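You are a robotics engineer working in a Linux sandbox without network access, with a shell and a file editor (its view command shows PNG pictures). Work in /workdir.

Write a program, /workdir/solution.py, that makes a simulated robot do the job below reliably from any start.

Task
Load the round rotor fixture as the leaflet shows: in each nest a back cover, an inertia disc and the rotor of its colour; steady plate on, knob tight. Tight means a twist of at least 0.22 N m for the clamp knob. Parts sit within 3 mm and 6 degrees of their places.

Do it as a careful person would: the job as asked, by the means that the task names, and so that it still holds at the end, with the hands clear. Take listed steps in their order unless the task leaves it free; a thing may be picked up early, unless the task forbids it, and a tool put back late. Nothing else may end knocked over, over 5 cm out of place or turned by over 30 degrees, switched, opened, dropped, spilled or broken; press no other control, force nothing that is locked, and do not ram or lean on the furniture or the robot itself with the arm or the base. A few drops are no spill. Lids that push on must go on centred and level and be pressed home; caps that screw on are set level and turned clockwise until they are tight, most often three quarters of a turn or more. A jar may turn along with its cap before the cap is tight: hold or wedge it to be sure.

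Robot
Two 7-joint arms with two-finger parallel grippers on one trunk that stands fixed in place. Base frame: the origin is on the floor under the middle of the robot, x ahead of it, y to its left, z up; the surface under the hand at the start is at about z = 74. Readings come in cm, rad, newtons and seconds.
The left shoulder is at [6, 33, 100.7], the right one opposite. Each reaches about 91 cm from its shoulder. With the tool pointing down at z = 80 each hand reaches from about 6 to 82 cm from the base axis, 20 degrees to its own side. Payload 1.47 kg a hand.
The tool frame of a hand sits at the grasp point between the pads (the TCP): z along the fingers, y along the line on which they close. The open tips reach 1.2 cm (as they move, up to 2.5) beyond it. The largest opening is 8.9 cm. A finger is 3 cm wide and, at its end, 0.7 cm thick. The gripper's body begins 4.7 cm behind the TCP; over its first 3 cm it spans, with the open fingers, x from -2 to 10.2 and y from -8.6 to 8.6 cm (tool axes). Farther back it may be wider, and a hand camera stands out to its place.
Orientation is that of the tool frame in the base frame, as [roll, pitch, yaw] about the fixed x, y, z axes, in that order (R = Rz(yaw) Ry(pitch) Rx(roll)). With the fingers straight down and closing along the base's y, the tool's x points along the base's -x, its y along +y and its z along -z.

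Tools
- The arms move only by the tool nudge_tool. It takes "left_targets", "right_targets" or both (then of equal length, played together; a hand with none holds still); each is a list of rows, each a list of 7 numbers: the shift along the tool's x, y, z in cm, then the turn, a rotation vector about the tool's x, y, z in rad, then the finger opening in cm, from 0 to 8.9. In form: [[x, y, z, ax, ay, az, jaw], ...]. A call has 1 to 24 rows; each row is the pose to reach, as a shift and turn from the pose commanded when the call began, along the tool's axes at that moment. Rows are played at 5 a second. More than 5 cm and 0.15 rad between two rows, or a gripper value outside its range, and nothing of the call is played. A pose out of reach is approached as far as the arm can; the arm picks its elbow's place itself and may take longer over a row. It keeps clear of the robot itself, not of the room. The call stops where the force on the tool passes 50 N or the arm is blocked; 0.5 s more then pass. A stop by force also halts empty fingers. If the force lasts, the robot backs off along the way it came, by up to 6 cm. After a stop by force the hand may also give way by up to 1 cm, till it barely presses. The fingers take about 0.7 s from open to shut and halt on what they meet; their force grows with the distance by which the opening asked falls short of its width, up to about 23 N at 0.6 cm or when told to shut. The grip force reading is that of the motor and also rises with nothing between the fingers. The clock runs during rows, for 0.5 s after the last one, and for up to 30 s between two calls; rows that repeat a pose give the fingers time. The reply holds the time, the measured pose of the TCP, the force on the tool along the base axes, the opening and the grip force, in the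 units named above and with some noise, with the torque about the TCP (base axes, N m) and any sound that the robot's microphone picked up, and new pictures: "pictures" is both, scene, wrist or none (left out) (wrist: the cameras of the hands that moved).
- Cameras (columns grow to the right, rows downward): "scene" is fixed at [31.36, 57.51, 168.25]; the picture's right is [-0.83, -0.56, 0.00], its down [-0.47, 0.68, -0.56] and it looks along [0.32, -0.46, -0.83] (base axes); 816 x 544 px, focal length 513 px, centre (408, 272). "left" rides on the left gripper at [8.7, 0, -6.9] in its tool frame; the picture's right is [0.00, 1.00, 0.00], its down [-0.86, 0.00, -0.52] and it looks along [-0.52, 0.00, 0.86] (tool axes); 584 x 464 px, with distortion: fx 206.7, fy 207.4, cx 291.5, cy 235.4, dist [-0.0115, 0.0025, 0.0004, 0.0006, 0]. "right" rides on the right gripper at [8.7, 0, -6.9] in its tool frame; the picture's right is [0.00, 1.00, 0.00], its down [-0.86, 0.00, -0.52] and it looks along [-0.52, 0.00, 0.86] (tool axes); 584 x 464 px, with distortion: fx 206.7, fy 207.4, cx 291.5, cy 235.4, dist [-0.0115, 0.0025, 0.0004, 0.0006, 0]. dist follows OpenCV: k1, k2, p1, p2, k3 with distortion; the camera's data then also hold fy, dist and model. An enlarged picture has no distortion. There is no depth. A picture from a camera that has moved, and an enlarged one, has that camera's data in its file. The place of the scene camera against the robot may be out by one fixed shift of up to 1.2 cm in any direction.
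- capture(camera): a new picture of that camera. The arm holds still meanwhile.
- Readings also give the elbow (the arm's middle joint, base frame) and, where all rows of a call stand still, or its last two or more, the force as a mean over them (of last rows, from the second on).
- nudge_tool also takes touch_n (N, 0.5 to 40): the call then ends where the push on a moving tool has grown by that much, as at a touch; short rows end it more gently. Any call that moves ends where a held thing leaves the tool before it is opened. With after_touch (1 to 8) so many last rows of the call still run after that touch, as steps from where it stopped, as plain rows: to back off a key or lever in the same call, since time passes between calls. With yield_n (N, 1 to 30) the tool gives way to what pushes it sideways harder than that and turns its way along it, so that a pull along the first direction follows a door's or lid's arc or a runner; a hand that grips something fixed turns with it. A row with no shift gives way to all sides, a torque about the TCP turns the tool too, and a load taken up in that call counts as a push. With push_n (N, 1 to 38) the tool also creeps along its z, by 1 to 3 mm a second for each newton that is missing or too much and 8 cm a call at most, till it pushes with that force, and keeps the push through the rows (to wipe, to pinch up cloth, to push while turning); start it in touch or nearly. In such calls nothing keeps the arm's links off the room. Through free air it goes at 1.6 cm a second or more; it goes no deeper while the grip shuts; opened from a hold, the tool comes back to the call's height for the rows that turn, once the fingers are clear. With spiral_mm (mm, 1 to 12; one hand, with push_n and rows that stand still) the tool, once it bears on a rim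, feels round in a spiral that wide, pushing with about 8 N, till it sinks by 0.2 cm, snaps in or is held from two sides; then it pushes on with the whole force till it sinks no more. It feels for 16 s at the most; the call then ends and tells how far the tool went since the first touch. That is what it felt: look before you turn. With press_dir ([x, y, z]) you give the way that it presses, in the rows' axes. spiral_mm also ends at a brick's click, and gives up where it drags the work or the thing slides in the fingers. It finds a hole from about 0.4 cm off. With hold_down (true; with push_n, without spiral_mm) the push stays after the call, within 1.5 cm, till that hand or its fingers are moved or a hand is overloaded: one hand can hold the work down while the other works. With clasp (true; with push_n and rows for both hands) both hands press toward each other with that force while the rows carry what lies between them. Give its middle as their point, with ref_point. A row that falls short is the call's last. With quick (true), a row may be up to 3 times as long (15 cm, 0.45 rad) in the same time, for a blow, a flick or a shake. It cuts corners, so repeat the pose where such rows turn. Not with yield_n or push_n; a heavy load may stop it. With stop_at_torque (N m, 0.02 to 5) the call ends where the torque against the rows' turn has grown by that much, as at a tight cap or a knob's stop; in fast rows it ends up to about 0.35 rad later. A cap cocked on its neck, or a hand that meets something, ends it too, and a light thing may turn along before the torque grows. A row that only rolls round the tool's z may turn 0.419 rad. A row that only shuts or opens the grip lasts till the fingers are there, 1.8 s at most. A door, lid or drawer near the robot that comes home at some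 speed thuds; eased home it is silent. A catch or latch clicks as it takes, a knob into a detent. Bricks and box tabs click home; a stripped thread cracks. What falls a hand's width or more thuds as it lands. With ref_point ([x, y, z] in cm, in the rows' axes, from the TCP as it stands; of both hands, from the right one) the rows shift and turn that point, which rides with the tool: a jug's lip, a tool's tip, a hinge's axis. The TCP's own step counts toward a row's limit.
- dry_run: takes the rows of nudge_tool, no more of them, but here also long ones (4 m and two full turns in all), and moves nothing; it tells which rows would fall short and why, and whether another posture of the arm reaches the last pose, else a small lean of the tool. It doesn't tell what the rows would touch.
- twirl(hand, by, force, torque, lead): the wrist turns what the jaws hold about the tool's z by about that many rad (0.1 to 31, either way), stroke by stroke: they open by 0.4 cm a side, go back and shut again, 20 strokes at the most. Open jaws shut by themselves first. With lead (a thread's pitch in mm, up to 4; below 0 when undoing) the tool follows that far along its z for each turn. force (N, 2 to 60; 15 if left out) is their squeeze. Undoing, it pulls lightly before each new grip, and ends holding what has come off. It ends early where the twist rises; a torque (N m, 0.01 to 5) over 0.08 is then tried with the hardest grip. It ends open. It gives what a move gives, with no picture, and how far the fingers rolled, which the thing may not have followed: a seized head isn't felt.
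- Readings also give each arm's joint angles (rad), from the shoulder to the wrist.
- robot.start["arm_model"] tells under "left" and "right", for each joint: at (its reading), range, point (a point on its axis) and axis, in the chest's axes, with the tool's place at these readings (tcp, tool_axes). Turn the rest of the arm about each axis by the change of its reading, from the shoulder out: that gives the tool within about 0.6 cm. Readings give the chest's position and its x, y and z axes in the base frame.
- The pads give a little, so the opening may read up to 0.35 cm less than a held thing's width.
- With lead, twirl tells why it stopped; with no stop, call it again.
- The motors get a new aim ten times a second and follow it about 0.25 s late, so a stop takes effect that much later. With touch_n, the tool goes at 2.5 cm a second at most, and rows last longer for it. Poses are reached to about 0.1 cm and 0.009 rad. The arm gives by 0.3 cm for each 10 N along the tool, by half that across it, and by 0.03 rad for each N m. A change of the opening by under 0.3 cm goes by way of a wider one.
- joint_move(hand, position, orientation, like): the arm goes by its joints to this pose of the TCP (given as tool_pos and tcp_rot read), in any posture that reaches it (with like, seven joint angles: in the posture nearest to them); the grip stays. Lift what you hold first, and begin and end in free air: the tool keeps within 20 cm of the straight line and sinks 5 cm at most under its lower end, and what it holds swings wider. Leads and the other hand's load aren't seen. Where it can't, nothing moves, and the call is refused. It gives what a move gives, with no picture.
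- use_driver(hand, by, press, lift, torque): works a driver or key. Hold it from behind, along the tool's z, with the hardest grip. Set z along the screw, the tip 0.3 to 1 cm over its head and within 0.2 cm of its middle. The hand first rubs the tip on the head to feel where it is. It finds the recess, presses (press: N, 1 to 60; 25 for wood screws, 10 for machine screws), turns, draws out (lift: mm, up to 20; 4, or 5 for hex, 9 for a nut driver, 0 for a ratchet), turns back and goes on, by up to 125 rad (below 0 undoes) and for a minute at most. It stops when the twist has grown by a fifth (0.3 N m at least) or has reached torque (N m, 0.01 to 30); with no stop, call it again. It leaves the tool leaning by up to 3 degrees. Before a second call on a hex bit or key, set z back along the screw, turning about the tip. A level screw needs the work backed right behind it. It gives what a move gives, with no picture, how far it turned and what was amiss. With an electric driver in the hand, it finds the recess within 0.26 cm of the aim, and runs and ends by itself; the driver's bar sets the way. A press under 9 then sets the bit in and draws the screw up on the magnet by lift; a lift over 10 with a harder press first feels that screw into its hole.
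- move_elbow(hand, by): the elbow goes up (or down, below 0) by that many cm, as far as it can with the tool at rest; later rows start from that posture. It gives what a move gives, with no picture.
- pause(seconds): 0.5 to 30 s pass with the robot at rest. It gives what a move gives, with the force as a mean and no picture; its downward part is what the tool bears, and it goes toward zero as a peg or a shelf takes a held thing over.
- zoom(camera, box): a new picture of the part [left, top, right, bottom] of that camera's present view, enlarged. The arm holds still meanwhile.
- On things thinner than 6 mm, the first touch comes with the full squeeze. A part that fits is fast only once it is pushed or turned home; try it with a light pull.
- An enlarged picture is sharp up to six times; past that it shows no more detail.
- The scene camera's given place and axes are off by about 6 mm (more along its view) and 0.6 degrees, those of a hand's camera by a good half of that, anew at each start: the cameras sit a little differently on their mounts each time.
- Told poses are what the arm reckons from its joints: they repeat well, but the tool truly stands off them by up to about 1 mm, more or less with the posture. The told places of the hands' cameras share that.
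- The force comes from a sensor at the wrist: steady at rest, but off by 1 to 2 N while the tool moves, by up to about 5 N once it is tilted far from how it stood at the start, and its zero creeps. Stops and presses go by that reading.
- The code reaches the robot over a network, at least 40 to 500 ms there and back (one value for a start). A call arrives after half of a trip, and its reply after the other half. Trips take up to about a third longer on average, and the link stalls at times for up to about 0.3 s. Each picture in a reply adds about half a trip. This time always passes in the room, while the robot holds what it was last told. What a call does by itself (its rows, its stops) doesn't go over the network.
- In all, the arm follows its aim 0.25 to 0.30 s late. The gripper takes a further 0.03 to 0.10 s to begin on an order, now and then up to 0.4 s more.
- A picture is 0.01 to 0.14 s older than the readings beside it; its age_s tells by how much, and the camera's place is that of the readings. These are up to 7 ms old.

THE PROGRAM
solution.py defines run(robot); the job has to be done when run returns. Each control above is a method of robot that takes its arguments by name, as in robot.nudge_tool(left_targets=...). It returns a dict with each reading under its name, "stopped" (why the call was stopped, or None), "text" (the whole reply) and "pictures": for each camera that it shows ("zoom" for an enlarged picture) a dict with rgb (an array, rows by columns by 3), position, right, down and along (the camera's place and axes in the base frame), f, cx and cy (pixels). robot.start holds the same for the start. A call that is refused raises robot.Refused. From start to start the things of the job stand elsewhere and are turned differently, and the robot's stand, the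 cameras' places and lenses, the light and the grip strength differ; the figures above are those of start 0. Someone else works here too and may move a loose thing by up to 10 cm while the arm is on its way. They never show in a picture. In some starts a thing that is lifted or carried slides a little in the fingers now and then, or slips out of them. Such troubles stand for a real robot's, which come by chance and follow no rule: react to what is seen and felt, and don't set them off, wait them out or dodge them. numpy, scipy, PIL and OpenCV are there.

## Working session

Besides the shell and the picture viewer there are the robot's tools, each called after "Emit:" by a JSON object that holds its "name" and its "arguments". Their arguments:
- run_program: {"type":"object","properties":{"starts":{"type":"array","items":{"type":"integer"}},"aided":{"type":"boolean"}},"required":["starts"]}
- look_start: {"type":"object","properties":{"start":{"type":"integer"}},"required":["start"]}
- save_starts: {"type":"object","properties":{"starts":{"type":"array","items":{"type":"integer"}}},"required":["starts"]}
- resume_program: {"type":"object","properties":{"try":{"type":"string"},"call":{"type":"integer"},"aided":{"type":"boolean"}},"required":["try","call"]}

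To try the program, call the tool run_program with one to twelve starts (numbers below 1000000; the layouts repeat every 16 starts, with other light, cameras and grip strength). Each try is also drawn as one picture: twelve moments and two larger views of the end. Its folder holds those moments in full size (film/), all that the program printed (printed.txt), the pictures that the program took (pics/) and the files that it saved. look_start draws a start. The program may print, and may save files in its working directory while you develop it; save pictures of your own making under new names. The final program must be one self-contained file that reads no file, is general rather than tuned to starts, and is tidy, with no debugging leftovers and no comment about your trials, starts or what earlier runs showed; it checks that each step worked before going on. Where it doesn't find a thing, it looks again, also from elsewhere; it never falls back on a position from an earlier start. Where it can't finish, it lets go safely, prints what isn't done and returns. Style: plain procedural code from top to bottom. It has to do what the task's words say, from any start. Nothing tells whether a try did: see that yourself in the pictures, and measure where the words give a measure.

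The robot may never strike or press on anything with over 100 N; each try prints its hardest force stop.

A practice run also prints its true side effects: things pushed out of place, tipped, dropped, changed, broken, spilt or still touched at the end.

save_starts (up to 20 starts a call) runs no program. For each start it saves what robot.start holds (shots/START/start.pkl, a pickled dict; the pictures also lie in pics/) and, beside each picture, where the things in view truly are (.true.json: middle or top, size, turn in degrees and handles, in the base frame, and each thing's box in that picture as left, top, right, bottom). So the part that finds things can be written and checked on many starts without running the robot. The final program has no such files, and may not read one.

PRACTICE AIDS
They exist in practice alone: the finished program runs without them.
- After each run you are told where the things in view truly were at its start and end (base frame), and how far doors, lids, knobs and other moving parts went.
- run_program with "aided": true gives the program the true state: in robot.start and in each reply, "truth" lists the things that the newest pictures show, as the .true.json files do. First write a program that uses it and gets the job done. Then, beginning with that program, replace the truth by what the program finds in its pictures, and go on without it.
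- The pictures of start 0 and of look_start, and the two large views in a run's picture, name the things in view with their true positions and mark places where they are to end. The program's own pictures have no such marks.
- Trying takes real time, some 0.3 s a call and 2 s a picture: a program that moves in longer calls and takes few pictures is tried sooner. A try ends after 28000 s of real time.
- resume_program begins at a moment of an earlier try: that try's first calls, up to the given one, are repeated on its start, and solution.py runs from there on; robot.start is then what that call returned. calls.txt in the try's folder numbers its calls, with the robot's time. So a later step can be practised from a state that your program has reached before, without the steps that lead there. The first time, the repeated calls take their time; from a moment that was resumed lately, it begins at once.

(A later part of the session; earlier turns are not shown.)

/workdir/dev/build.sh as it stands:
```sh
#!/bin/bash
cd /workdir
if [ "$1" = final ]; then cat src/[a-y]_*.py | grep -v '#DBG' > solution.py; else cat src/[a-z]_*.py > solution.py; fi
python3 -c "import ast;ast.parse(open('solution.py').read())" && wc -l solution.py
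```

```bash
cd /workdir && dev/build.sh final && cp solution.py dev/final_c.py && cp -r src dev/src_044 && awk 'length>120' solution.py | wc -l; grep -n "DBG\|say(\|truth\|TRUTH" solution.py; python3 -m pyflakes solution.py 2>&1 | head; sed -n 1,500p solution.py
```

```text
1562 solution.py
0
python3.13: No module named pyflakes
"""Load the round rotor fixture: covers, discs, rotors, steady plate, clamp knob.

Lengths are in cm, angles in rad and twists in N m. A part's frame has its origin in
the middle of its underside and z along its axis. A hand's pose is [x, y, z, roll,
pitch, yaw]; its yaw is the side on which the camera stands and is never wrapped.
"""
from itertools import product

import cv2
import numpy as np
from scipy.optimize import least_squares
from scipy.spatial.transform import Rotation

PI = np.pi
UP = np.array([0, 0, 1.0])
SIDE = {'left': 1, 'right': -1}
COLOURS = ('yellow', 'red', 'blue')
NEST_RADIUS = 6.6
PLATTER_HEIGHT = 2.6
POST_SHOULDER = 10.2
STUD_TOP = 13.85
TIGHT = 0.22
STUB_LENGTH, STUB_WIDTH = 2.4, 0.8
SPOKE_WIDTH = 1.5
PLATE_FOOT = NEST_RADIUS / 2 + 1.39
CORE_TOP = {'yellow': 6.8, 'red': 5.8, 'blue': 7.8}

# For each kind of part: how many there are, its height, how high its axis is when it lies on its side,
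# the width at which it is gripped, how far above its underside the fingertips end, how far behind
# their middle its axis stays, and by how much the hand is turned against it.
PARTS = {'cover': (3, 1.8, 2.85, 5.7, 0.62, 0.45, 0),
         'disc': (3, 1.4, 2.1, 4.2, 0.55, 0.45, 0),
         'plate': (1, 2.2, None, 3.3, 0.95, 0, PI / 3),
         'knob': (1, 2.4, 1.75, 3.5, 0.5, 0, PI / 8),
         **{colour: (1, 12.5, 1.42, 1.2, max(7.3, CORE_TOP[colour] + 0.5), 0, 0) for colour in COLOURS}}
COUNT, HEIGHT, RADIUS, WIDTH, GRIP_HEIGHT, INSET, TURN = (
    {kind: row[k] for kind, row in PARTS.items()} for k in range(7))
USUAL_HAND = {kind: 'left' if kind in ('cover', 'disc') else 'right' for kind in PARTS}

BRIGHT = np.array([1, 1, 1]) / 3
DARK = -BRIGHT
EITHER = np.zeros(3)
WARM = np.array([1.0, 0, -1])
TINT = {'yellow': np.array([0.5, 0.5, -1]), 'red': np.array([1, -0.5, -0.5]),
        'blue': np.array([-0.7, -0.3, 1])}

readings = {}
hands = {'left': {}, 'right': {}}
things = []
room = {}


# Geometry

def rigid(x=0, y=0, z=0, roll=0, pitch=0, yaw=0):
    cr, cp, cy = np.cos([roll, pitch, yaw])
    sr, sp, sy = np.sin([roll, pitch, yaw])
    return np.array([[cy * cp, cy * sp * sr - sy * cr, cy * sp * cr + sy * sr, x],
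                     [sy * cp, sy * sp * sr + cy * cr, sy * sp * cr - cy * sr, y],
                     [-sp, cp * sr, cp * cr, z],
                     [0, 0, 0, 1]])


def inverse(frame):
    return np.linalg.inv(frame)


def apply(frame, points):
    return np.asarray(points) @ frame[:3, :3].T + frame[:3, 3]


def wrap(angle, period=2 * PI):
    return (angle + period / 2) % period - period / 2


def heading(frame):
    return np.arctan2(frame[1, 0], frame[0, 0])


def toward(angle):
    return np.array([np.cos(angle), np.sin(angle), 0])


def apart(a, b):
    return np.hypot(a[0] - b[0], a[1] - b[1])


# The edges that each thing shows, given the eye's place and the upward direction in the thing's frame.
# An edge is a row: a point, its tangent, and how the colour on its left differs from that on its right.

def line(a, b, shade, count):
    a, b = np.array(a, float), np.array(b, float)
    along = (np.arange(count)[:, None] + 0.5) / count
    return np.c_[a + along * (b - a), np.tile(np.r_[(b - a) / np.linalg.norm(b - a), shade], (count, 1))]


def arc(centre, radius, shade, count, middle=0, half=PI):
    a = middle + half * (2 * (np.arange(count) + 0.5) / count - 1)
    c, s = np.cos(a), np.sin(a)
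    return np.c_[centre + radius * np.c_[c, s, 0 * a], -s, c, 0 * a, np.tile(shade, (count, 1))]


def moved(frame, edges):
    return np.c_[apply(frame, edges[:, :3]), edges[:, 3:6] @ frame[:3, :3].T, edges[:, 6:]]


def facing(eye, radius):
    """The direction of the eye from a cylinder's axis, and half of the arc that faces it."""
    return np.arctan2(eye[1], eye[0]), np.arccos(min(1, radius / (np.hypot(eye[0], eye[1]) + 1e-6)))


def flanks(eye, radius, low, high, shade, count):
    a, half = facing(eye, radius)
    if half < 0.5:
        return np.zeros((0, 9))
    left, right = radius * toward(a + half), radius * toward(a - half)
    return np.r_[line(left + low * UP, left + high * UP, shade, count),
                 line(right + high * UP, right + low * UP, shade, count)]


def turned_over(kind):
    return rigid(z=HEIGHT[kind], pitch=PI)


def fixture_edges(eye):
    edges = []
    for nest, colour in enumerate(COLOURS):
        for side in range(4):
            rib = rigid(yaw=nest * 2 * PI / 3) @ rigid(NEST_RADIUS) @ rigid(yaw=side * PI / 2) @ rigid(3.18)
            for face in (rib, rib @ rigid(yaw=PI)):
                x, _, z = apply(inverse(face), eye)
                out, up = max((0.25, 0), (0.25, 0.33), (0.09, 0.5), key=lambda p: p[0] + (0.25 - x) / z * p[1])
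                edges.append(moved(face, line([out, -1.7, up], [out, 1.7, up], TINT[colour], 6)))
    return np.concatenate(edges)


def seen_from_side(eye, up):
    return abs(up[2]) < 0.7 and abs(eye[2] - 1) < 0.55 * np.linalg.norm(eye)


def cover_edges(eye, up):
    if seen_from_side(eye, up):
        side = rigid(yaw=round(facing(eye, 1)[0] / (PI / 2)) * PI / 2)
        return moved(side, np.r_[line([2.85, -2.4, 0.02], [2.85, 2.4, 0.02], WARM, 12),
                                 line([2.85, 2.4, 1.78], [2.85, -2.4, 1.78], WARM, 12),
                                 line([2.85, 2.4, 0.1], [2.85, 2.4, 1.7], EITHER, 5),
                                 line([2.85, -2.4, 1.7], [2.85, -2.4, 0.1], EITHER, 5),
                                 line([2.85, -2.4, 1.28], [2.85, 2.4, 1.28], DARK, 8)])
    bearing_height = 1.29 if eye[2] > 0 else 1.8
    edges = [arc(bearing_height * UP, 0.873, DARK, 12), arc(bearing_height * UP, 0.698, BRIGHT, 12)]
    for side in range(4):
        turn = rigid(yaw=side * PI / 2)
        edges += [moved(turn, line([2.82, -half, 1.8], [2.82, half, 1.8], shade, 5))
                  for half, shade in ((2.4, WARM), (2, EITHER))]
        if eye[2] > 0:
            edges.append(moved(turn, arc([2.25, 2.25, 1.8], 0.255, DARK, 12)))
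    return moved(rigid() if eye[2] > 0 else turned_over('cover'), np.concatenate(edges))


def disc_edges(eye, up):
    face = rigid() if eye[2] > 0.7 else turned_over('disc')
    a, half = facing(apply(face, eye), 2.1)
    if seen_from_side(eye, up):
        return moved(face, np.r_[arc(0 * UP, 2.03, DARK, 16, a, half), arc(1.4 * UP, 2.03, BRIGHT, 16, a, half),
                                 flanks(apply(face, eye), 2.096, 0.2, 1.2, DARK, 5)])
    return moved(face, np.r_[arc(1.4 * UP, 0.71, BRIGHT, 32), arc(1.4 * UP, 0.581, DARK, 12, a, 1.2),
                             arc(1.3 * UP, 2.096, DARK, 28, a + PI, PI - half),
                             arc(0.07 * UP, 2.096, DARK, 16, a, half)])


def behind_star(eye, points, low, high):
    """For each point, whether the line of sight through it meets the knob's star-shaped grip."""
    rays = (points - eye) / np.linalg.norm(points - eye, axis=1, keepdims=True)
    enter, leave = (((z - points[:, 2]) / (rays[:, 2] + 1e-9)).clip(-4, 4) for z in (low, high))
    x, y, z = (points + np.linspace(enter, leave, 25)[..., None] * rays).T
    radius = 1.892 - 0.296 * abs(wrap(np.arctan2(y, x), PI / 4)) / (PI / 8)
    return ((np.hypot(x, y) < radius) & (low - 0.01 < z) & (z < high + 0.01)).any(axis=1)


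def knob_edges(eye):
    slope = (eye[2] - 1.5) / (apart(eye, UP) + 1e-6)
    low, high = 0.6 + 0.12 * min(1, abs(slope)), 2.37
    shade = DARK + 0.5 * WARM
    corners = [(1.596 if k % 2 else 1.892) * toward(k * PI / 8) for k in range(3)]
    lobe = [line(a + z * UP, b + z * UP, shade, 4) for a, b in zip(corners, corners[1:]) for z in (low, high)]
    if abs(slope) < 1.2:
        lobe.append(line(corners[0] + 0.9 * UP, corners[0] + 2.2 * UP, shade, 5))
    edges = np.concatenate([moved(rigid(yaw=k * PI / 4), np.concatenate(lobe)) for k in range(8)])
    points = edges[:, :3]
    left = np.cross(eye - points, edges[:, 3:6])
    left *= 0.04 / np.linalg.norm(left, axis=1, keepdims=True)
    outline = 1 * behind_star(eye, points + left, low, high) - behind_star(eye, points - left, low, high)
    edges[:, 6:] *= outline[:, None]
    a, _ = facing(eye, 1)
    if slope < -0.25:
        past_boss = apart((points + (eye - points) * points[:, 2:] / (points[:, 2:] - eye[2])).T, UP) > 1.15
        return np.r_[edges[(outline != 0) & past_boss], arc(0.04 * UP, 1.09, EITHER, 16),
                     arc(0.06 * UP, 0.43, BRIGHT, 10)]
    if slope < 0.3:
        return np.r_[edges[outline != 0], arc(0.03 * UP, 1.1, EITHER, 8, a, 0.9),
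                     flanks(eye, 1.1, 0.05, 0.4, EITHER, 2)]
    return edges[outline != 0]


def plate_edges(eye):
    """From above the hub stands out; from below it is flush with the spokes, and all bores are chamfered."""
    on_top = eye[2] > 0
    face = rigid(z=0.72) if on_top else rigid(roll=PI)
    eye = apply(inverse(face), eye)
    centre = np.array([NEST_RADIUS, 0, 0])
    if on_top:
        edges = [arc(1.48 * UP, 0.617, DARK, 12), arc(1.48 * UP, 1.648, BRIGHT + WARM, 8, facing(eye, 1)[0] + PI, 1.3)]
    else:
        edges = [arc(0 * UP, 0.845, DARK, 11)]
        edges += [arc(0 * UP, 1.648, BRIGHT + WARM, 3, k * PI / 3, 0.5) for k in (1, 3, 5)]
    for arm in range(3):
        turn = rigid(yaw=arm * 2 * PI / 3)
        a, half = facing(apply(inverse(turn), eye) - centre, 1.39)
        rim = arc(centre, 1.39, TINT['yellow'], 24, 0, 2.3)
        rim[(rim[:, :3] - centre) @ toward(a) > 1.39 * np.cos(half), 2] = -0.52
        bore = arc(centre, 0.68, -TINT['yellow'], 8, a, 1.2) if on_top else arc(centre, 0.98, DARK, 8)
        edges.append(moved(turn, np.r_[rim, bore, line([5, 0.74, 0], [2.4, 0.74, 0], BRIGHT + WARM, 4),
                                       line([2.4, -0.74, 0], [5, -0.74, 0], BRIGHT + WARM, 4)]))
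    return moved(face, np.concatenate(edges))


def rotor_edges(eye, up, colour):
    a, half = facing(eye, 0.6)
    tint = TINT[colour]
    edges = [flanks(eye, 0.609, 8.5, 9.6, tint, 4), arc(8.4 * UP, 0.609, tint, 8, a, 0.7 * half),
             arc(9.81 * UP, 0.609, -tint, 8, a, 0.7 * half), flanks(eye, 1.42, 3, CORE_TOP[colour] - 0.4, EITHER, 6),
             arc(2.93 * UP, 1.42, EITHER, 10, a, 0.7 * facing(eye, 1.42)[1])]
    if eye[2] > 14:
        edges.append(arc(12.5 * UP, 0.418, tint, 20))
    if up[2] < 0.7:
        edges += [flanks(eye, 0.6, 10, 12.3, EITHER, 4), flanks(eye, 0.4, 0.2, 2, EITHER, 4),
                  arc(0.05 * UP, 0.4, WARM, 3, a, 0.6), arc(12.4 * UP, 0.6, -WARM, 3, a, 0.6)]
    return np.concatenate(edges)


def holder_edges(eye):
    corners = np.array([[9, -3, 0], [9, 3, 0], [-9, 3, 0], [-9, -3, 0], [9, -3, 0]])
    edges = []
    for a, b in zip(corners, corners[1:]):
        lift = 0.05 * UP if np.cross(b - a, UP) @ (eye - a) > 0 else 2.87 * UP
        edges.append(line(a + lift, b + lift, WARM, int(apart(a, b))))
    return np.concatenate(edges)


def edges_of(kind, eye, up):
    if kind in COLOURS:
        return rotor_edges(eye, up, kind)
    if kind in ('cover', 'disc'):
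        return (cover_edges if kind == 'cover' else disc_edges)(eye, up)
    return {'fixture': fixture_edges, 'plate': plate_edges, 'knob': knob_edges, 'holder': holder_edges}[kind](eye)


# The room that things and hands take up: convex solids, each given by points on its surface.

def block(x0, x1, y0, y1, z0, z1):
    axes = [np.linspace(a, b, int(np.ceil(abs(b - a))) + 1) for a, b in ((x0, x1), (y0, y1), (z0, z1))]
    points = np.stack(np.meshgrid(*axes), axis=-1).reshape(-1, 3)
    return points[((points == points.min(0)) | (points == points.max(0))).any(1)]


def drum(radius, low, high):
    rim = arc(0 * UP, radius, EITHER, max(10, int(7 * radius)))[:, :3]
    return np.concatenate([rim + z * UP for z in np.linspace(low, high, int(high - low) + 2)])


def solids_of(kind):
    if kind in COLOURS:
        return [drum(0.6, 0, 12.5), drum(1.43, STUB_LENGTH, CORE_TOP[kind])]
    if kind == 'plate':
        arm = [block(1, 6, -0.75, 0.75, 0, 0.75), drum(1.4, 0, 0.75) + [NEST_RADIUS, 0, 0]]
        return [drum(1.65, 0, 2.2)] + [apply(rigid(yaw=k * 2 * PI / 3), s) for k in range(3) for s in arm]
    if kind == 'fixture':
        ribs = [apply(rigid(yaw=k * 2 * PI / 3) @ rigid(NEST_RADIUS) @ rigid(yaw=side * PI / 2),
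                      block(2.93, 3.43, -2, 2, 0, 0.5)) for k in range(3) for side in range(4)]
        return ribs + [block(-11.5, 11.5, -11.5, 11.5, -PLATTER_HEIGHT, -1.6), drum(10.9, -1.6, 0),
                       drum(1, 0, POST_SHOULDER), drum(0.5, POST_SHOULDER, STUD_TOP)]
    return {'cover': [block(-2.85, 2.85, -2.85, 2.85, 0, 1.8)], 'disc': [drum(2.1, 0, 1.4)],
            'knob': [drum(1.9, 0, 2.4)], 'holder': [block(-9, 9, -3, 3, 0, 2.9)]}[kind]


def solids_at(kind, frame):
    return [apply(frame, solid) for solid in solids_of(kind)]


def points_at(kind, frame):
    return np.concatenate(solids_at(kind, frame))


def rests(kind):
    """A part's frames when it lies about the origin of a level surface: upright, on its side, upside down."""
    if kind == 'plate':
        return [rigid(), rigid(pitch=-1.24) @ rigid(PLATE_FOOT), turned_over(kind)]
    on_side = rigid(z=RADIUS[kind], pitch=PI / 2) @ rigid(z=-HEIGHT[kind] / 2, yaw=-TURN[kind])
    if kind in COLOURS:
        return [on_side]
    return [rigid(), on_side] + ([] if kind == 'disc' else [turned_over(kind)])


def tips_over(kind, frame):
    """On its side the plate stands on two of its rings, and leans so far that it tips onto its underside."""
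    return kind == 'plate' and 0 < frame[2, 2] < 0.6


def settled(kind, frame):
    """The frame in which a part that is let go comes to rest."""
    if tips_over(kind, frame):
        return rigid(*apply(frame, [-PLATE_FOOT, 0, 0]), yaw=heading(frame)) @ rigid(PLATE_FOOT)
    return frame


def middle_of(kind, frame):
    return apply(frame, HEIGHT.get(kind, 0) / 2 * UP)


def tip_depth(gap):
    """How far the fingertips reach beyond the TCP."""
    return np.sqrt(5.5 ** 2 - (gap / 2 - 0.904) ** 2) - 2.944


def gripper_solids(gap):
    half, tip = gap / 2, tip_depth(gap)
    knuckle = 5.4 + 0.72 * half
    finger = [block(-1.6, 1.6, half, half + 0.7, tip - 1.2, tip),
              block(-1.6, 1.6, half, half + 1.3, tip - 4.5, tip - 1.2),
              block(-1.6, 1.6, half + 0.7, half + 2.5, -4.4, tip - 3),
              block(-1.6, 1.6, half + 0.7, (half + 2.5 + knuckle) / 2, -4.4, -2.5),
              block(-1.6, 1.6, 2, knuckle, -8, -4)]
    body = [block(-2, 2, -5.1, 5.1, -6, -4.4), block(-3.75, 3.75, -5.1, 5.1, -16, -6), drum(5.5, -30, -16)[::3],
            block(-5.6, -3.75, -1.6, 1.6, -11.9, -8.2), block(3.75, 10.9, -1.8, 1.8, -10, -6.3)]
    return finger + [solid * [1, -1, 1] for solid in finger] + body


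# Finding things in a picture

# The turn after which a thing looks the same, and how far from its axis that shows.
SYMMETRY = {'fixture': (2 * PI, 8), 'cover': (PI / 2, 3.2), 'knob': (PI / 4, 1.9), 'plate': (2 * PI / 3, 6.6),
            'holder': (PI, 7)}


def make_view(pictures, tool, mount):
    """Join enlarged pictures that were taken from one place into one view."""
    focal = pictures[0]['f']
    corners = [(np.array([[0, 0], p['rgb'].shape[1::-1]]) - [p['cx'], p['cy']]) * focal / p['f'] for p in pictures]
    centre = -np.min(corners, axis=(0, 1))
    size = tuple(np.round(np.max(corners, axis=(0, 1)) + centre).astype(int).tolist())
    image = np.zeros((size[1], size[0], 3), np.float32)
    hidden = np.ones(image.shape[:2], np.uint8)
    for p in pictures:
        scale = focal / p['f']
        warp = np.c_[scale * np.eye(2), centre - scale * np.array([p['cx'], p['cy']])]
        covered = cv2.warpAffine(np.ones(p['rgb'].shape[:2], np.float32), warp, size) > 0.99
        image[covered] = cv2.warpAffine(p['rgb'].astype(np.float32), warp, size)[covered]
        hidden[covered] = 0
    return {'image': cv2.GaussianBlur(image, (0, 0), 0.8), 'hidden': hidden, 'focal': focal, 'centre': centre,
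            'tool': tool, 'camera': tool @ mount}


def project(view, points):
    local = (points - view['camera'][:3, 3]) @ view['camera'][:3, :3]
    return view['centre'] + view['focal'] * local[..., :2] / np.maximum(local[..., 2:], 0.5)


def pixels_per_cm(view, point):
    return view['focal'] / max((point - view['camera'][:3, 3]) @ view['camera'][:3, 2], 3)


def sample(image, places, outside=0):
    grid = places.astype(np.float32).reshape(len(places), -1, 2)
    values = cv2.remap(image, grid, None, cv2.INTER_LINEAR, borderValue=(outside,) * 3)
    return values.reshape(places.shape[:-1] + image.shape[2:])


def expected_edges(view, kind, frame):
    """A thing's edge points in the base frame, their normals in the picture and their shades."""
    edges = moved(frame, edges_of(kind, apply(inverse(frame), view['camera'][:3, 3]), frame[2, :3]))
    along = project(view, edges[:, :3] + 0.01 * edges[:, 3:6]) - project(view, edges[:, :3])
    along /= np.linalg.norm(along, axis=1, keepdims=True) + 1e-9
    return edges[:, :3], np.c_[along[:, 1], -along[:, 0]], edges[:, 6:]


def scan(view, kind, rest, low, high, step, count):
    """The best places of a thing that lies in the pose `rest`, over all shifts in a box and all turns.

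    A thing on its side is turned by no more than a quarter turn either way.
    """
    low, high = np.array(low, float), np.array(high, float)
    blur = 0.3 * step * pixels_per_cm(view, np.r_[(low + high) / 2, rest[2, 3]])
    shades = np.log(cv2.GaussianBlur(view['image'], (0, 0), blur) + 12)
    shades[view['hidden'] > 0] = np.nan
    period, radius = SYMMETRY.get(kind, (2 * PI, 0)) if rest[2, 2] ** 2 > 0.5 else (PI, 4)
    yaws = wrap(np.linspace(0, period, int(period * radius / (1.2 * step)) + 1, endpoint=False), period)
    tiles = np.ceil((high - low) / 11).astype(int)
    size = (high - low) / tiles
    dx, dy = np.meshgrid(*[np.arange(-s / 2, (s + step) / 2, step) for s in size])
    shifts = np.c_[dx.ravel(), dy.ravel(), np.zeros(dx.size)]
    found = []
    for tile in np.ndindex(*tiles):
        middle = low + (np.array(tile) + 0.5) * size
        for yaw in yaws:
            frame = rigid(*middle, yaw=yaw) @ rest
            points, normals, weights = expected_edges(view, kind, frame)
            offsets = 0.6 * step * pixels_per_cm(view, points.mean(0)) * normals
            alive = shifts
            for every, keep in ((len(points) // 14 | 1, 40), (1, 2)):
                places = project(view, points[::every] + alive[:, None])
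                left, right = (sample(shades, places + way * offsets[::every], np.nan) for way in (1, -1))
                rise = left - right
                votes = np.where(weights[::every].any(1), np.einsum('snc,nc->sn', rise, weights[::every]),
                                 abs(rise).mean(2) - 0.05)
                scores = np.nan_to_num(votes / 0.2).clip(-1, 1).mean(1)
                order = np.argsort(-scores)[:keep]
                alive = alive[order]
            found += [(scores[k], rigid(*shift) @ frame) for k, shift in zip(order, alive)]
    best = []
    for score, frame in sorted(found, key=lambda f: -f[0]):
        if len(best) < count and score > 0.2 and all(apart(frame[:, 3], other[:, 3]) > 2 for other in best):
            best.append(frame)
    return best


def nearest_edges(view, points, normals, weights, reach):
    """For each point the place of the strongest fitting edge along its normal, and whether there is one."""
    places = project(view, points)
    steps = np.arange(-reach - 2, reach + 2.1, 0.5)
    across = places[:, None] + steps[:, None] * normals[:, None]
    along = normals[:, None, ::-1] * [1.5, -1.5]
    colours = sum(sample(view['image'], across + k * along) for k in (-1, 0, 1)) / 3
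    change = (colours[:, 4:] - colours[:, :-4]) / (colours.mean(1, keepdims=True) + 10)
    rise = np.einsum('nsc,nc->ns', change, weights)
    either = ~weights.any(axis=1)
    rise[either] = abs(change[either]).mean(2)
    steps = steps[2:-2]
    peak = (rise[:, 1:-1] >= rise[:, 2:]) & (rise[:, 1:-1] >= rise[:, :-2])
    best = np.argmax((rise * np.exp(-0.5 * (steps / reach) ** 2))[:, 1:-1] * peak, axis=1)
    rows = np.arange(len(best))
    a, b, c = (rise[rows, best + k] for k in range(3))
    shift = steps[best + 1] + 0.5 * np.clip(0.5 * (a - c) / np.minimum(a - 2 * b + c, -1e-6), -1, 1)
    in_sight = sample(view['hidden'], places[:, None], 1)[:, 0] == 0
    return places + shift[:, None] * normals, in_sight & peak[rows, best] & (b > 0.05), in_sight


def fit(view, kind, guess, slack, doubt):
    """Fit a thing's edges to a view, from a guess that is good to `doubt` cm.

    `slack` tells how far it may shift and turn in the base axes. The result holds its frame and
    the share of the edges in sight that were found where they belong.
    """
    slack = np.array(slack, float)
    middle = expected_edges(view, kind, guess)[0].mean(0)
    pivot = rigid(*apply(guess, apply(inverse(guess), middle) * UP))
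    scale = pixels_per_cm(view, middle)
    change = np.zeros(6)

    def frame_for(values):
        return pivot @ rigid(*values) @ inverse(pivot) @ guess

    for reach in np.tile(np.geomspace(max(doubt * scale, 2.5), 2, 4), 2):
        frame = frame_for(change)
        points, normals, weights = expected_edges(view, kind, frame)
        seen, good, in_sight = nearest_edges(view, points, normals, weights, reach)
        own, seen, normals = apply(inverse(frame), points[good]), seen[good], normals[good]

        def misses(values):
            return ((project(view, apply(frame_for(values), own)) - seen) * normals).sum(1)

        for _ in range(3):
            miss = misses(change)
            slope = np.stack([misses(change + 1e-5 * e) - miss for e in np.eye(6)], axis=1) / 1e-5
            trust = 1 / (1 + (4 * miss / reach) ** 2)
            change = change - np.linalg.solve(slope.T @ (slope * trust[:, None]) + np.diag(slack ** -2),
                                              slope.T @ (trust * miss) + change / slack ** 2)
    close = abs(misses(change)) < max(0.8, 0.035 * scale)
    return {'kind': kind, 'frame': frame_for(change), 'quality': close.sum() / max(in_sight.sum(), 0.6 * len(points)),
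            'support': close.sum() - 0.6 * (in_sight.sum() - close.sum()),
            'points': own[close], 'seen': seen[close], 'normals': normals[close]}


def solve_mount(sightings, mount, fixture):
    """The camera's true place on its hand, and the fixture's frame, from views of the ribs."""
    def frames(values):
        return mount @ rigid(*values[:6]), fixture @ rigid(*values[6:9], yaw=values[9])

    def misses(values):
        camera, frame = frames(values)
        rows = [((project(dict(view, camera=view['tool'] @ camera), apply(frame, match['points'])) - match['seen'])
                 * match['normals']).sum(1) for view, match in sightings]
        return np.concatenate(rows + [values * [4, 4, 4, 200, 200, 200, 0, 0, 10, 0]])

    solution = least_squares(misses, np.zeros(10), x_scale=[1, 1, 1, 0.03, 0.03, 0.03, 1, 1, 1, 0.1])
    return *frames(solution.x), np.median(abs(solution.fun))


# Where the hands can go

CELL = 0.25
```

```bash
cd /workdir && sed -n 500,1010p solution.py
```

```text
CELL = 0.25
MAP_CORNER = np.array([10, -80])
MAP_SHAPE = (400, 640)
UPPER_ARM, FOREARM = 29.3, 35.1
STEEPEST = 1.0
WRIST = np.r_[drum(6.5, -4, -4), drum(3.5, -7, -7)]


def cells(points):
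    return ((points[..., :2] - MAP_CORNER) / CELL).round().astype(int).clip(0, np.array(MAP_SHAPE) - 1)


def widened(heights, margin):
    size = 2 * round(margin / CELL) + 1
    return cv2.dilate(heights, cv2.getStructuringElement(cv2.MORPH_ELLIPSE, (size, size)))


def known_solids(without=None):
    return [solid for thing in things if thing is not without for solid in solids_at(thing['kind'], thing['frame'])]


def height_map(without=None):
    """The height of whatever stands on each spot of the table."""
    solids = solids_at('fixture', room['fixture']) + known_solids(without)
    heights = np.full(MAP_SHAPE, room['table'], np.float32)
    for solid in sorted(solids, key=lambda s: s[:, 2].max()):
        hull = cv2.convexHull(cells(solid)[:, ::-1].astype(np.int32))
        cv2.fillConvexPoly(heights, hull, float(solid[:, 2].max()))
    return np.maximum(heights, room['backdrop'])


def clearance(heights, points):
    index = cells(points)
    return (points[..., 2] - heights[index[..., 0], index[..., 1]]).min()


def shoulder(hand):
    return np.array([6, 33 * SIDE[hand], 0]) + readings['chest position']


def bearing(hand, point):
    away = point[:2] - shoulder(hand)[:2]
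    return np.arctan2(away[1], away[0])


def hand_pose(hand, tool):
    """The pose that gives a tool frame, with the wrist rolled as little as it can be."""
    ahead = bearing(hand, tool[:3, 3])
    return np.r_[tool[:3, 3], PI + wrap(np.arctan2(tool[2, 1], tool[2, 2]) - PI), -np.arcsin(tool[2, 0]),
                 ahead + wrap(heading(tool) - ahead)]


def upright(x, y, z, yaw, tilt=0):
    return np.array([x, y, z, PI, -tilt, yaw])


def raised(pose, by):
    return pose + [0, 0, by, 0, 0, 0]


def wrist(hand, pose):
    """The middle of the wrist, which stands off the tool's axis on the side of the shoulder."""
    axis = rigid(*pose)[:3, 2]
    flange = pose[:3] - 24.7 * axis
    aside = shoulder(hand) - flange
    aside -= (aside @ axis) * axis
    return flange + 7.6 * aside / np.linalg.norm(aside)


def wrist_bend(hand, pose, joint):
    """The sine of the angle by which the tool points below the line of the forearm, with the elbow up."""
    line_out = joint - shoulder(hand)
    length = np.linalg.norm(line_out)
    corner = np.arccos(min(1, (length ** 2 + FOREARM ** 2 - UPPER_ARM ** 2) / (2 * length * FOREARM)))
    dip = corner + 0.22 - np.arcsin(line_out[2] / length)
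    return -rigid(*pose)[:3, 2] @ (np.sin(dip) * toward(bearing(hand, joint)) + np.cos(dip) * UP)


def spare_reach(hand, pose):
    """How much farther the arm could stretch; below 0 for a pose that it cannot or should not take."""
    joint = wrist(hand, pose)
    length = np.linalg.norm(joint - shoulder(hand))
    lean = np.arccos(-np.cos(pose[3]) * np.cos(pose[4]))
    roll = abs(pose[5] - bearing(hand, joint))
    return min(64.2 - length, length - 22, 20 * (2.78 - 0.2 * lean - roll), 100 * (STEEPEST - lean),
               20 * (wrist_bend(hand, pose, joint) - 0.15),
               pose[1] * SIDE[hand] + 22, pose[0] - 26, joint[1] * SIDE[hand] + 20, joint[0] - 14)


def arm_points(hand, pose, body):
    """Points that ride with the tool, together with the underside of the wrist, in the base frame."""
    return np.r_[apply(rigid(*pose), body), wrist(hand, pose) + WRIST]


def headroom(hand, pose, wanted):
    """How much of a wanted lift stays within reach."""
    while wanted > 0 and spare_reach(hand, raised(pose, wanted)) < 0:
        wanted -= 0.5
    return max(wanted, 0)


def between(start, end, step, turn):
    roll, pitch, yaw = abs(end - start)[3:]
    count = max(np.linalg.norm((end - start)[:3]) / step, np.hypot(roll + yaw, pitch) / turn, 1)
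    return np.linspace(start, end, int(np.ceil(count - 1e-6)) + 1)[1:]


def grip_depth(load):
    """How far a held part could slide down before it left the fingers."""
    tips = apply(inverse(load['frame']), [[x, 0, tip_depth(WIDTH[load['kind']])] for x in (-1, 1)])
    return np.clip(HEIGHT[load['kind']] - tips[:, 2].min(), 0.3, 5.2)


def route(hand, goal, margin):
    """Waypoints of a short way to a pose that keeps a margin from all things, or None where none is free.

    A load is carried low, and round other things rather than over them.
    """
    state = hands[hand]
    start, load = state['aim'], state['load']
    body = gripper_solids(state['gap'])
    if load:
        for slide in (0, margin * max(0, grip_depth(load) - 1)):
            body += solids_at(load['kind'], load['frame'] @ rigid(z=-slide))
    body = np.concatenate(body)
    heights = widened(height_map(), margin) + margin
    crowded = (widened(heights, 2.5) > room['table'] + margin + 0.5) * bool(load)
    halfway = tuple((start + goal)[:2] / 2)
    choices = []
    for via in [halfway] + [(x, y) for x in range(34, 78, 6) for y in range(-42, 43, 6)]:
        there, onward = (apart(end, via) * (1 + 4 * crowded[tuple(cells(np.linspace(end[:2], via, 15)).T)].mean())
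                         for end in (start, goal))
        for level in max(start[2], goal[2]) + np.array([0, 1.5, 3, 5, 8, 11, 14, 18, 24]):
            for low in [level] + [start[2] + up for up in (0, 2.5) if load and start[2] + up < level - 4]:
                cost = there + onward + 3 * (via != halfway) + 2 * level
                cost += bool(load) * (there * (low - start[2]) + onward * (level - start[2])) / 8
                choices += [(cost + abs(share - 0.5), via, low, level, share) for share in (0.1, 0.5, 0.9)]
    for _, via, low, level, share in sorted(choices):
        turned = (start + share * (goal - start))[3:]
        way = [raised(start, headroom(hand, start, low - start[2]))]
        way += [np.r_[via, height, turned] for height in sorted({low, level})]
        way += [raised(goal, headroom(hand, goal, level - goal[2]))]
        poses = np.concatenate([between(a, b, 1, 0.1) for a, b in zip(way, way[1:])])
        poses = np.concatenate([poses[k::8] for k in (0, 4, 2, 6, 1, 3, 5, 7)])
        if all(spare_reach(hand, p) > -0.3 and clearance(heights, arm_points(hand, p, body)) > 0 for p in poses):
            return way + [goal]
    return None


# Moving and looking

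USUAL_POSTURE = [0, -0.6, 0, 2.2, 0, 1.5, 0]


def note(reply):
    readings.update(reply)
    for hand, state in hands.items():
        state['gap'] = readings[hand + '_finger_gap']
    return reply['stopped']


def measured(hand):
    pose = np.r_[readings[hand + '_tool_pos'], readings[hand + '_tcp_rot']]
    yaw = bearing(hand, pose) + SIDE[hand] * readings[hand + '_joint angles'][6]
    pose[3], pose[5] = PI + wrap(pose[3] - PI), yaw + wrap(pose[5] - yaw)
    return pose


def move(robot, hand, waypoints, step=4, turn=0.14, **options):
    """Go through poses along straight lines. True if the hand got to the last one."""
    state = hands[hand]
    corners = [state['aim']] + list(waypoints)
    poses = np.concatenate([between(a, b, step, turn) for a, b in zip(corners, corners[1:])])
    for first in range(0, len(poses), 24):
        batch = poses[first:first + 24]
        shifts = [inverse(rigid(*state['aim'])) @ rigid(*pose) for pose in batch]
        rows = [np.r_[s[:3, 3], Rotation.from_matrix(s[:3, :3]).as_rotvec(), state['jaw']].tolist() for s in shifts]
        stopped = note(robot.nudge_tool(**{hand + '_targets': rows}, **options))
        miss = measured(hand) - batch[-1]
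        astray = np.linalg.norm(miss[:3]) > 0.4 or np.linalg.norm(miss[3:]) > 0.04
        pushing = np.linalg.norm(readings[hand + '_ft_force']) > 6
        state['aim'] = batch[-1] + miss * (1 if stopped else 0 if pushing else 1 if astray else 0.3)
        if stopped or astray:
            return False
    return True


def set_jaws(robot, hand, opening):
    hands[hand]['jaw'] = float(min(opening, 8.9))
    move(robot, hand, [hands[hand]['aim']] * 2)


def lift(robot, hand, by, step=2):
    aim = hands[hand]['aim']
    return move(robot, hand, [raised(aim, headroom(hand, aim, by))], step)


def wrist_flipped(hand):
    angles = readings[hand + '_joint angles']
    return angles[5] < 0 or abs(angles[4]) > 1.8


def twisted(hand):
    """Whether the upper arm or the wrist has turned so far that some joint may soon come to its end."""
    return wrist_flipped(hand) or abs(readings[hand + '_joint angles'][2]) > 1.3


def travel(robot, hand, goal):
    """Go to a pose along a free way, with the other hand parked. True if the hand got there."""
    other = 'right' if hand == 'left' else 'left'
    if hands[other]['aim'][1] * SIDE[other] < 30 or hands[other]['aim'][2] < 100:
        park(robot, other)
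    if hands[hand]['load'] or not twisted(hand):
        arrived = go(robot, hand, goal)
        if hands[hand]['load'] or not twisted(hand):
            return arrived
    park(robot, hand)
    return go(robot, hand, goal)


def go(robot, hand, goal):
    """Take a roomy way to a pose or, failing that, creep along a narrow one."""
    for margin, step in ((1, 2.5 if hands[hand]['load'] else 4), (0.3, 1)):
        way = route(hand, goal, margin)
        if way:
            return move(robot, hand, way, step)
    return False


def park(robot, hand):
    """Take an empty hand to its own side of the table, with the arm in its usual posture."""
    state = hands[hand]
    goal = upright(34, 44 * SIDE[hand], 106, 0)
    for _ in range(3):
        if not wrist_flipped(hand) and go(robot, hand, goal):
            break
        lift(robot, hand, 4)
    else:
        lift(robot, hand, goal[2] - state['aim'][2])
    if state['aim'][2] < room['table'] + 24:
        raise RuntimeError(f'the {hand} hand finds no way out')
    note(robot.joint_move(hand=hand, position=goal[:3].tolist(), orientation=goal[3:].tolist(), like=USUAL_POSTURE))
    state['aim'] = measured(hand)


def look(robot, hand, points, margin=0, zoom=None):
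    """A view of some points from the hand's camera, as large as fits into one picture or at a given zoom."""
    note(robot.pause(seconds=0.5))
    state = hands[hand]
    tool = rigid(*measured(hand))
    lens = state['lens']
    plain = {'camera': tool @ state['mount'], 'focal': lens['f'], 'centre': np.array([lens['cx'], lens['cy']])}
    size = np.array(lens['rgb'].shape[1::-1])
    places = project(plain, points)
    border = margin * pixels_per_cm(plain, points.mean(0))
    low, high = (places.min(0) - border).clip(0, size - 20), (places.max(0) + border).clip(20, size)
    tile = size / (zoom or min(6, (size / (high - low)).min()))
    count = np.ceil((high - low) / tile - 1e-6).astype(int)
    pictures = []
    for index in np.ndindex(*count):
        middle = ((low + high) / 2 + 0.97 * tile * (np.array(index) - (count - 1) / 2)).clip(tile / 2, size - tile / 2)
        box = np.r_[middle - tile / 2, middle + tile / 2].round().astype(int).tolist()
        pictures.append(robot.zoom(camera=hand, box=box)['pictures']['zoom'])
    view = make_view(pictures, tool, state['mount'])
    return hiding(view, [apply(tool, solid) for solid in gripper_solids(state['gap'])[:-1]])


def hiding(view, solids, level=0, within=np.inf):
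    """The view without what lies behind some solids, as far as they are above a level and within a distance."""
    hidden = view['hidden'].copy()
    for solid in solids:
        away = solid - view['camera'][:3, 3]
        in_front = (away @ view['camera'][:3, 2] > 1) & (np.linalg.norm(away, axis=1) < within)
        points = solid[in_front & (solid[:, 2] > level)]
        if len(points) > 2:
            cv2.fillConvexPoly(hidden, cv2.convexHull(project(view, points).round().astype(np.int32)), 1)
    return dict(view, hidden=hidden)


def unobstructed(view, points, without=None, more=()):
    """The view without what the post, known things and further solids hide of some points."""
    solids = solids_at('fixture', room['fixture'])[-2:] + known_solids(without) + list(more)
    return hiding(view, solids, points[:, 2].max() + 0.2, np.linalg.norm(points - view['camera'][:3, 3], axis=1).max())


# Taking stock

FLAT = (1, 1, 0.02, 1e-3, 1e-3, 0.3)
LOOSE = (1, 1, 1, 0.3, 0.3, 0.3)
HELD = (0.5, 0.5, 0.5, 0.006, 0.006, 0.1)
SHARED_REACH = ((42, -22), (76, 22))
LOOKOUTS = ((49, 32, 118, PI / 2), (42, 14, 116, 2.2), (52, 12, 114, -PI / 2), (55, 20, 105, 0.5))
ROUND_VIEWS = ((2, -0.3), (0.7, 0.3), (-0.8, 0.3), (-2.2, 0))


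def lookout(hand, index):
    x, y, z, yaw = LOOKOUTS[index]
    return upright(x, y * SIDE[hand], z, yaw * SIDE[hand], 0.5 if abs(yaw) < 1 else 0)


def viewpoint(hand, point, height, roll, tilt):
    """A pose in reach from which the hand's camera looks down at a point."""
    yaw = bearing(hand, point) + roll * SIDE[hand]
    pose = upright(*(point + (0.3 * height - 4.3 - (height + 4) * tilt) * toward(yaw) + height * UP), yaw, tilt)
    nearer = between(pose, np.r_[lookout(hand, 1)[:2], pose[2:]], 1, 1)
    return next((p for p in [pose, *nearer] if spare_reach(hand, p) > 2), nearer[-1])


def work_area(hand):
    near, far = sorted((-16 * SIDE[hand], 64 * SIDE[hand]))
    return np.array([[22, near], [86, far]])


def overview(robot, hand, area):
    return look(robot, hand, block(*area.T.ravel(), room['table'], room['table']), zoom=3)


def looks_right(view, match):
    """False for a rotor whose band has another colour, and for a knob whose supposed top is not plain."""
    kind, frame = match['kind'], match['frame']
    eye = apply(inverse(frame), view['camera'][:3, 3])
    if kind == 'knob' and eye[2] > 0.3 * np.linalg.norm(eye):
        rings = np.stack([arc(2.4 * UP, radius, EITHER, 12)[:, :3] for radius in (0.2, 0.75, 1.3)])
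        inner, middle, outer = np.log(sample(view['image'], project(view, apply(frame, rings))) @ BRIGHT + 12)
        return np.median(abs(middle - (inner + outer) / 2)) < 0.2
    if kind in COLOURS:
        band = np.stack([arc(z * UP, 0.6, EITHER, 5, facing(eye, 1)[0], 0.5)[:, :3] for z in (8.8, 9.1, 9.4)])
        red, green, blue = np.median(sample(view['image'], project(view, apply(frame, band))), axis=(0, 1))
        return kind == ('blue' if blue > red else 'yellow' if green - blue > red - green else 'red')
    return True


def guesses_near(view, kind, frame, within):
    middle = middle_of(kind, frame)[:2]
    return scan(view, kind, rigid(*-middle) @ frame, middle - within, middle + within, 0.2 if within < 1.5 else 0.4, 1)


def refind(view, kind, frame, within, slack=FLAT):
    """The best match of a thing near a frame, lying as it does there; None if there is no good one."""
    matches = [fit(view, kind, guess, slack, 0.3) for guess in guesses_near(view, kind, frame, within)]
    return next((m for m in matches if m['quality'] > 0.55 and looks_right(view, m)), None)


def fallen_poses(kind):
    """The poses in which a part that fell is looked for."""
    poses = [rest for rest in rests(kind) if not tips_over(kind, rest)]
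    poses += [rigid(yaw=PI) @ rest for rest in poses if abs(rest[2, 2]) < 0.5 and kind != 'disc']
    return poses + [rigid(z=0.4)] * (kind in COLOURS)


def loosely(view, kind, guess):
    """The match of a part that may lean or lie on something else; None if there is no good one."""
    match = fit(view, kind, guess, FLAT, 0.4)
    if match['quality'] < 0.7:
        middle = rigid(*middle_of(kind, guess))
        leans = [rigid()] + [rigid(0, 0, 0, *0.4 * toward(k * PI / 3)) for k in range(6)]
        loose = max((fit(view, kind, middle @ lean @ inverse(middle) @ guess, LOOSE, 0.5) for lean in leans),
                    key=lambda m: m['quality'])
        match = loose if loose['quality'] > match['quality'] + 0.1 else match
    return match if match['quality'] > 0.5 and looks_right(view, match) else None


def recognise(view, kind, frame, within):
    """The best match of a part near a frame, whether it lies as it does there or in another way."""
    base = rigid(*middle_of(kind, frame)[:2], points_at(kind, frame)[:, 2].min())
    matches = []
    for start in [frame] + [base @ rest for rest in fallen_poses(kind)]:
        matches += filter(None, [loosely(view, kind, guess) for guess in guesses_near(view, kind, start, within)])
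        if kind != 'knob' and any(m['quality'] > 0.85 for m in matches):
            break
    return max(matches, key=lambda m: m['support'] + 4 * (m is matches[0]), default=None)


def detect(view, kind, rest, area):
    matches = [refind(view, kind, guess, 0.7) for guess in scan(view, kind, rest, *area, 0.5, 7)]
    return sorted(filter(None, matches), key=lambda m: -m['quality'])


def find_fixture(robot):
    for index in range(len(LOOKOUTS)):
        for hand in hands:
            if not move(robot, hand, [lookout(hand, index)]):
                continue
            view = overview(robot, hand, work_area(hand))
            hands[hand]['overview'] = view
            found = detect(view, 'fixture', rigid(z=room['table'] + PLATTER_HEIGHT), SHARED_REACH)
            move(robot, hand, [lookout(hand, 0)])
            if found:
                room['fixture'] = found[0]['frame']
                return
    raise RuntimeError('the fixture was not found')


def calibrate(robot, hand):
    """Learn how the hand's camera really sits, and where the fixture is, from views all round it."""
    state = hands[hand]
    centre = room['fixture'][:3, 3]
    views = [state['overview']]
    for roll, tilt in ROUND_VIEWS:
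        if travel(robot, hand, viewpoint(hand, centre, 21, roll, tilt)):
            views.append(look(robot, hand, drum(10.5, 0, 0) + centre))
    sightings = [(view, refind(view, 'fixture', room['fixture'], 2, (1, 1, 1, 0.03, 0.03, 0.1))) for view in views]
    sightings = [(view, match) for view, match in sightings if match]
    if len(sightings) < 4:
        raise RuntimeError(f'the {hand} camera does not see the nests')
    state['mount'], state['fixture'], error = solve_mount(sightings, state['mount'], room['fixture'])
    if error > 1:
        raise RuntimeError(f'the views of the {hand} camera do not agree')
    state['overview']['camera'] = state['overview']['tool'] @ state['mount']


def map_table(views):
    """Note where the table top is, and how high the leaflet that leans back behind the fixture may be."""
    grid = np.stack(np.meshgrid(*map(np.arange, MAP_SHAPE), indexing='ij'), axis=-1) * CELL + MAP_CORNER
    ground = np.dstack([grid, np.full(MAP_SHAPE, room['table'])])
    table, seen = np.zeros((2,) + MAP_SHAPE, bool)
    for view in views:
        places = project(view, ground)
        in_sight = sample(view['hidden'], places, 1) == 0
        blueness = np.log(sample(view['image'], places) + 12) @ -WARM
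        usual = np.median(blueness[in_sight & (abs(grid[..., 0] - 50) < 20) & (abs(grid[..., 1]) < 50)])
        table |= in_sight & (abs(blueness - usual) < 0.17)
        seen |= in_sight
    table |= (abs(apply(inverse(room['fixture']), ground)[..., :2]) < 12).all(axis=-1)
    table = cv2.medianBlur(table.astype(np.uint8), 5)
    disc = cv2.getStructuringElement(cv2.MORPH_ELLIPSE, (45, 45))
    room['top'] = cv2.morphologyEx(table, cv2.MORPH_CLOSE, disc) > 0
    covered = (widened((~room['top']).astype(np.uint8), 2.5) > table) & (grid[..., 0] > room['fixture'][0, 3])
    depth = np.cumsum(covered & seen, axis=0) * CELL * covered
    room['backdrop'] = (room['table'] + np.minimum(1.4 * depth, 27)).astype(np.float32)


def loose_things(kind):
    return [t for t in things if t['kind'] == kind and not t['home']]


def missing(kind):
    return sum(t['kind'] == kind for t in things) < COUNT[kind]


def forget(*gone):
    things[:] = [t for t in things if all(t is not g for g in gone)]


def remember(kind, frame, quality=1, home=False):
    """Put a sighting into the list of things, in place of an earlier one of the same thing."""
    middle = middle_of(kind, frame)
    forget(*[t for t in loose_things(kind) if apart(middle_of(kind, t['frame']), middle) < 1.5])
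    things.append({'kind': kind, 'frame': frame, 'quality': quality, 'home': home})


def take_stock(view, area):
    """List what stands upright on the table, and in the holder. Gives the sightings too doubtful to be listed."""
    view = hiding(view, solids_at('fixture', room['fixture']))
    found = [match for kind in ('holder', *PARTS)
             for match in detect(view, kind, rigid(z=room['table'] + (0.6 if kind in COLOURS else 0)), area)]
    taken, doubts = [], []
    for match in sorted(found, key=lambda m: -m['quality']):
        kind, place = match['kind'], match['frame'][:3, 3]
        rivals = [m for m in taken if 'holder' not in (kind, m['kind']) and apart(m['frame'][:, 3], place) < 3]
        enough = sum(m['kind'] == kind for m in taken) >= COUNT.get(kind, 1)
        if rivals or enough or not room['top'][tuple(cells(place))]:
            continue
        taken.append(match)
        if match['quality'] > (0.6 if kind == 'holder' else 0.66):
            remember(kind, match['frame'], match['quality'])
        else:
            doubts.append(match)
    forget(*sorted(loose_things('holder'), key=lambda t: t['quality'])[:-1])
    return doubts


def is_new(view, match):
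    """False for a match that is only another sight of a listed part, or that lies under the table."""
    middle = middle_of(match['kind'], match['frame'])
    twins = [middle_of(t['kind'], t['frame']) for t in things if t['kind'] == match['kind']]
    gaps = [apart(project(view, middle), project(view, twin)) / pixels_per_cm(view, middle) for twin in twins]
    return min(gaps, default=9) > 0.8 and middle[2] > room['table'] - 0.5


def spread(a, b):
    """How far apart the middles of two matches are."""
    return np.linalg.norm(middle_of(a['kind'], a['frame']) - middle_of(b['kind'], b['frame']))


def hunt(view, kind, area):
    """What may be a fallen part, on the table or on the fixture and in any pose; the likeliest first."""
    centre = room['fixture'][:3, 3]
    on_fixture = centre[:2] + [[-12], [12]]
    levels = [(room['table'], area), (centre[2], on_fixture), (centre[2] + HEIGHT['cover'], on_fixture)]
    levels += [(centre[2] + POST_SHOULDER + 2, on_fixture)] * (kind in ('plate', 'knob'))
    found = []
    for (level, box), rest in product(levels, fallen_poses(kind)):
        for rough in scan(view, kind, rigid(z=level) @ rest, *box, 0.5, 7):
            found += [loosely(view, kind, guess) for guess in guesses_near(view, kind, rough, 0.7)]
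    found = sorted((m for m in found if m and is_new(view, m)), key=lambda m: -m['support'])
    return [m for k, m in enumerate(found) if all(spread(m, better) > 1.5 for better in found[:k])]


def examine(robot, hand, kind, frame, without=None):
    """Look from close by at a part that should lie in a frame. Gives its match, or None."""
    points = points_at(kind, frame)
    view = unobstructed(look(robot, hand, points, 1.4), points, without)
    match = recognise(view, kind, frame, 1.2)
    return match if match and (without or is_new(view, match)) else None


def confirm(robot, hand, kind, frame):
    """Go and see whether a part really lies in a frame, and list it if two views from close by agree."""
    heights = widened(height_map(), 1.5)
    body = np.concatenate(gripper_solids(8.9))
```

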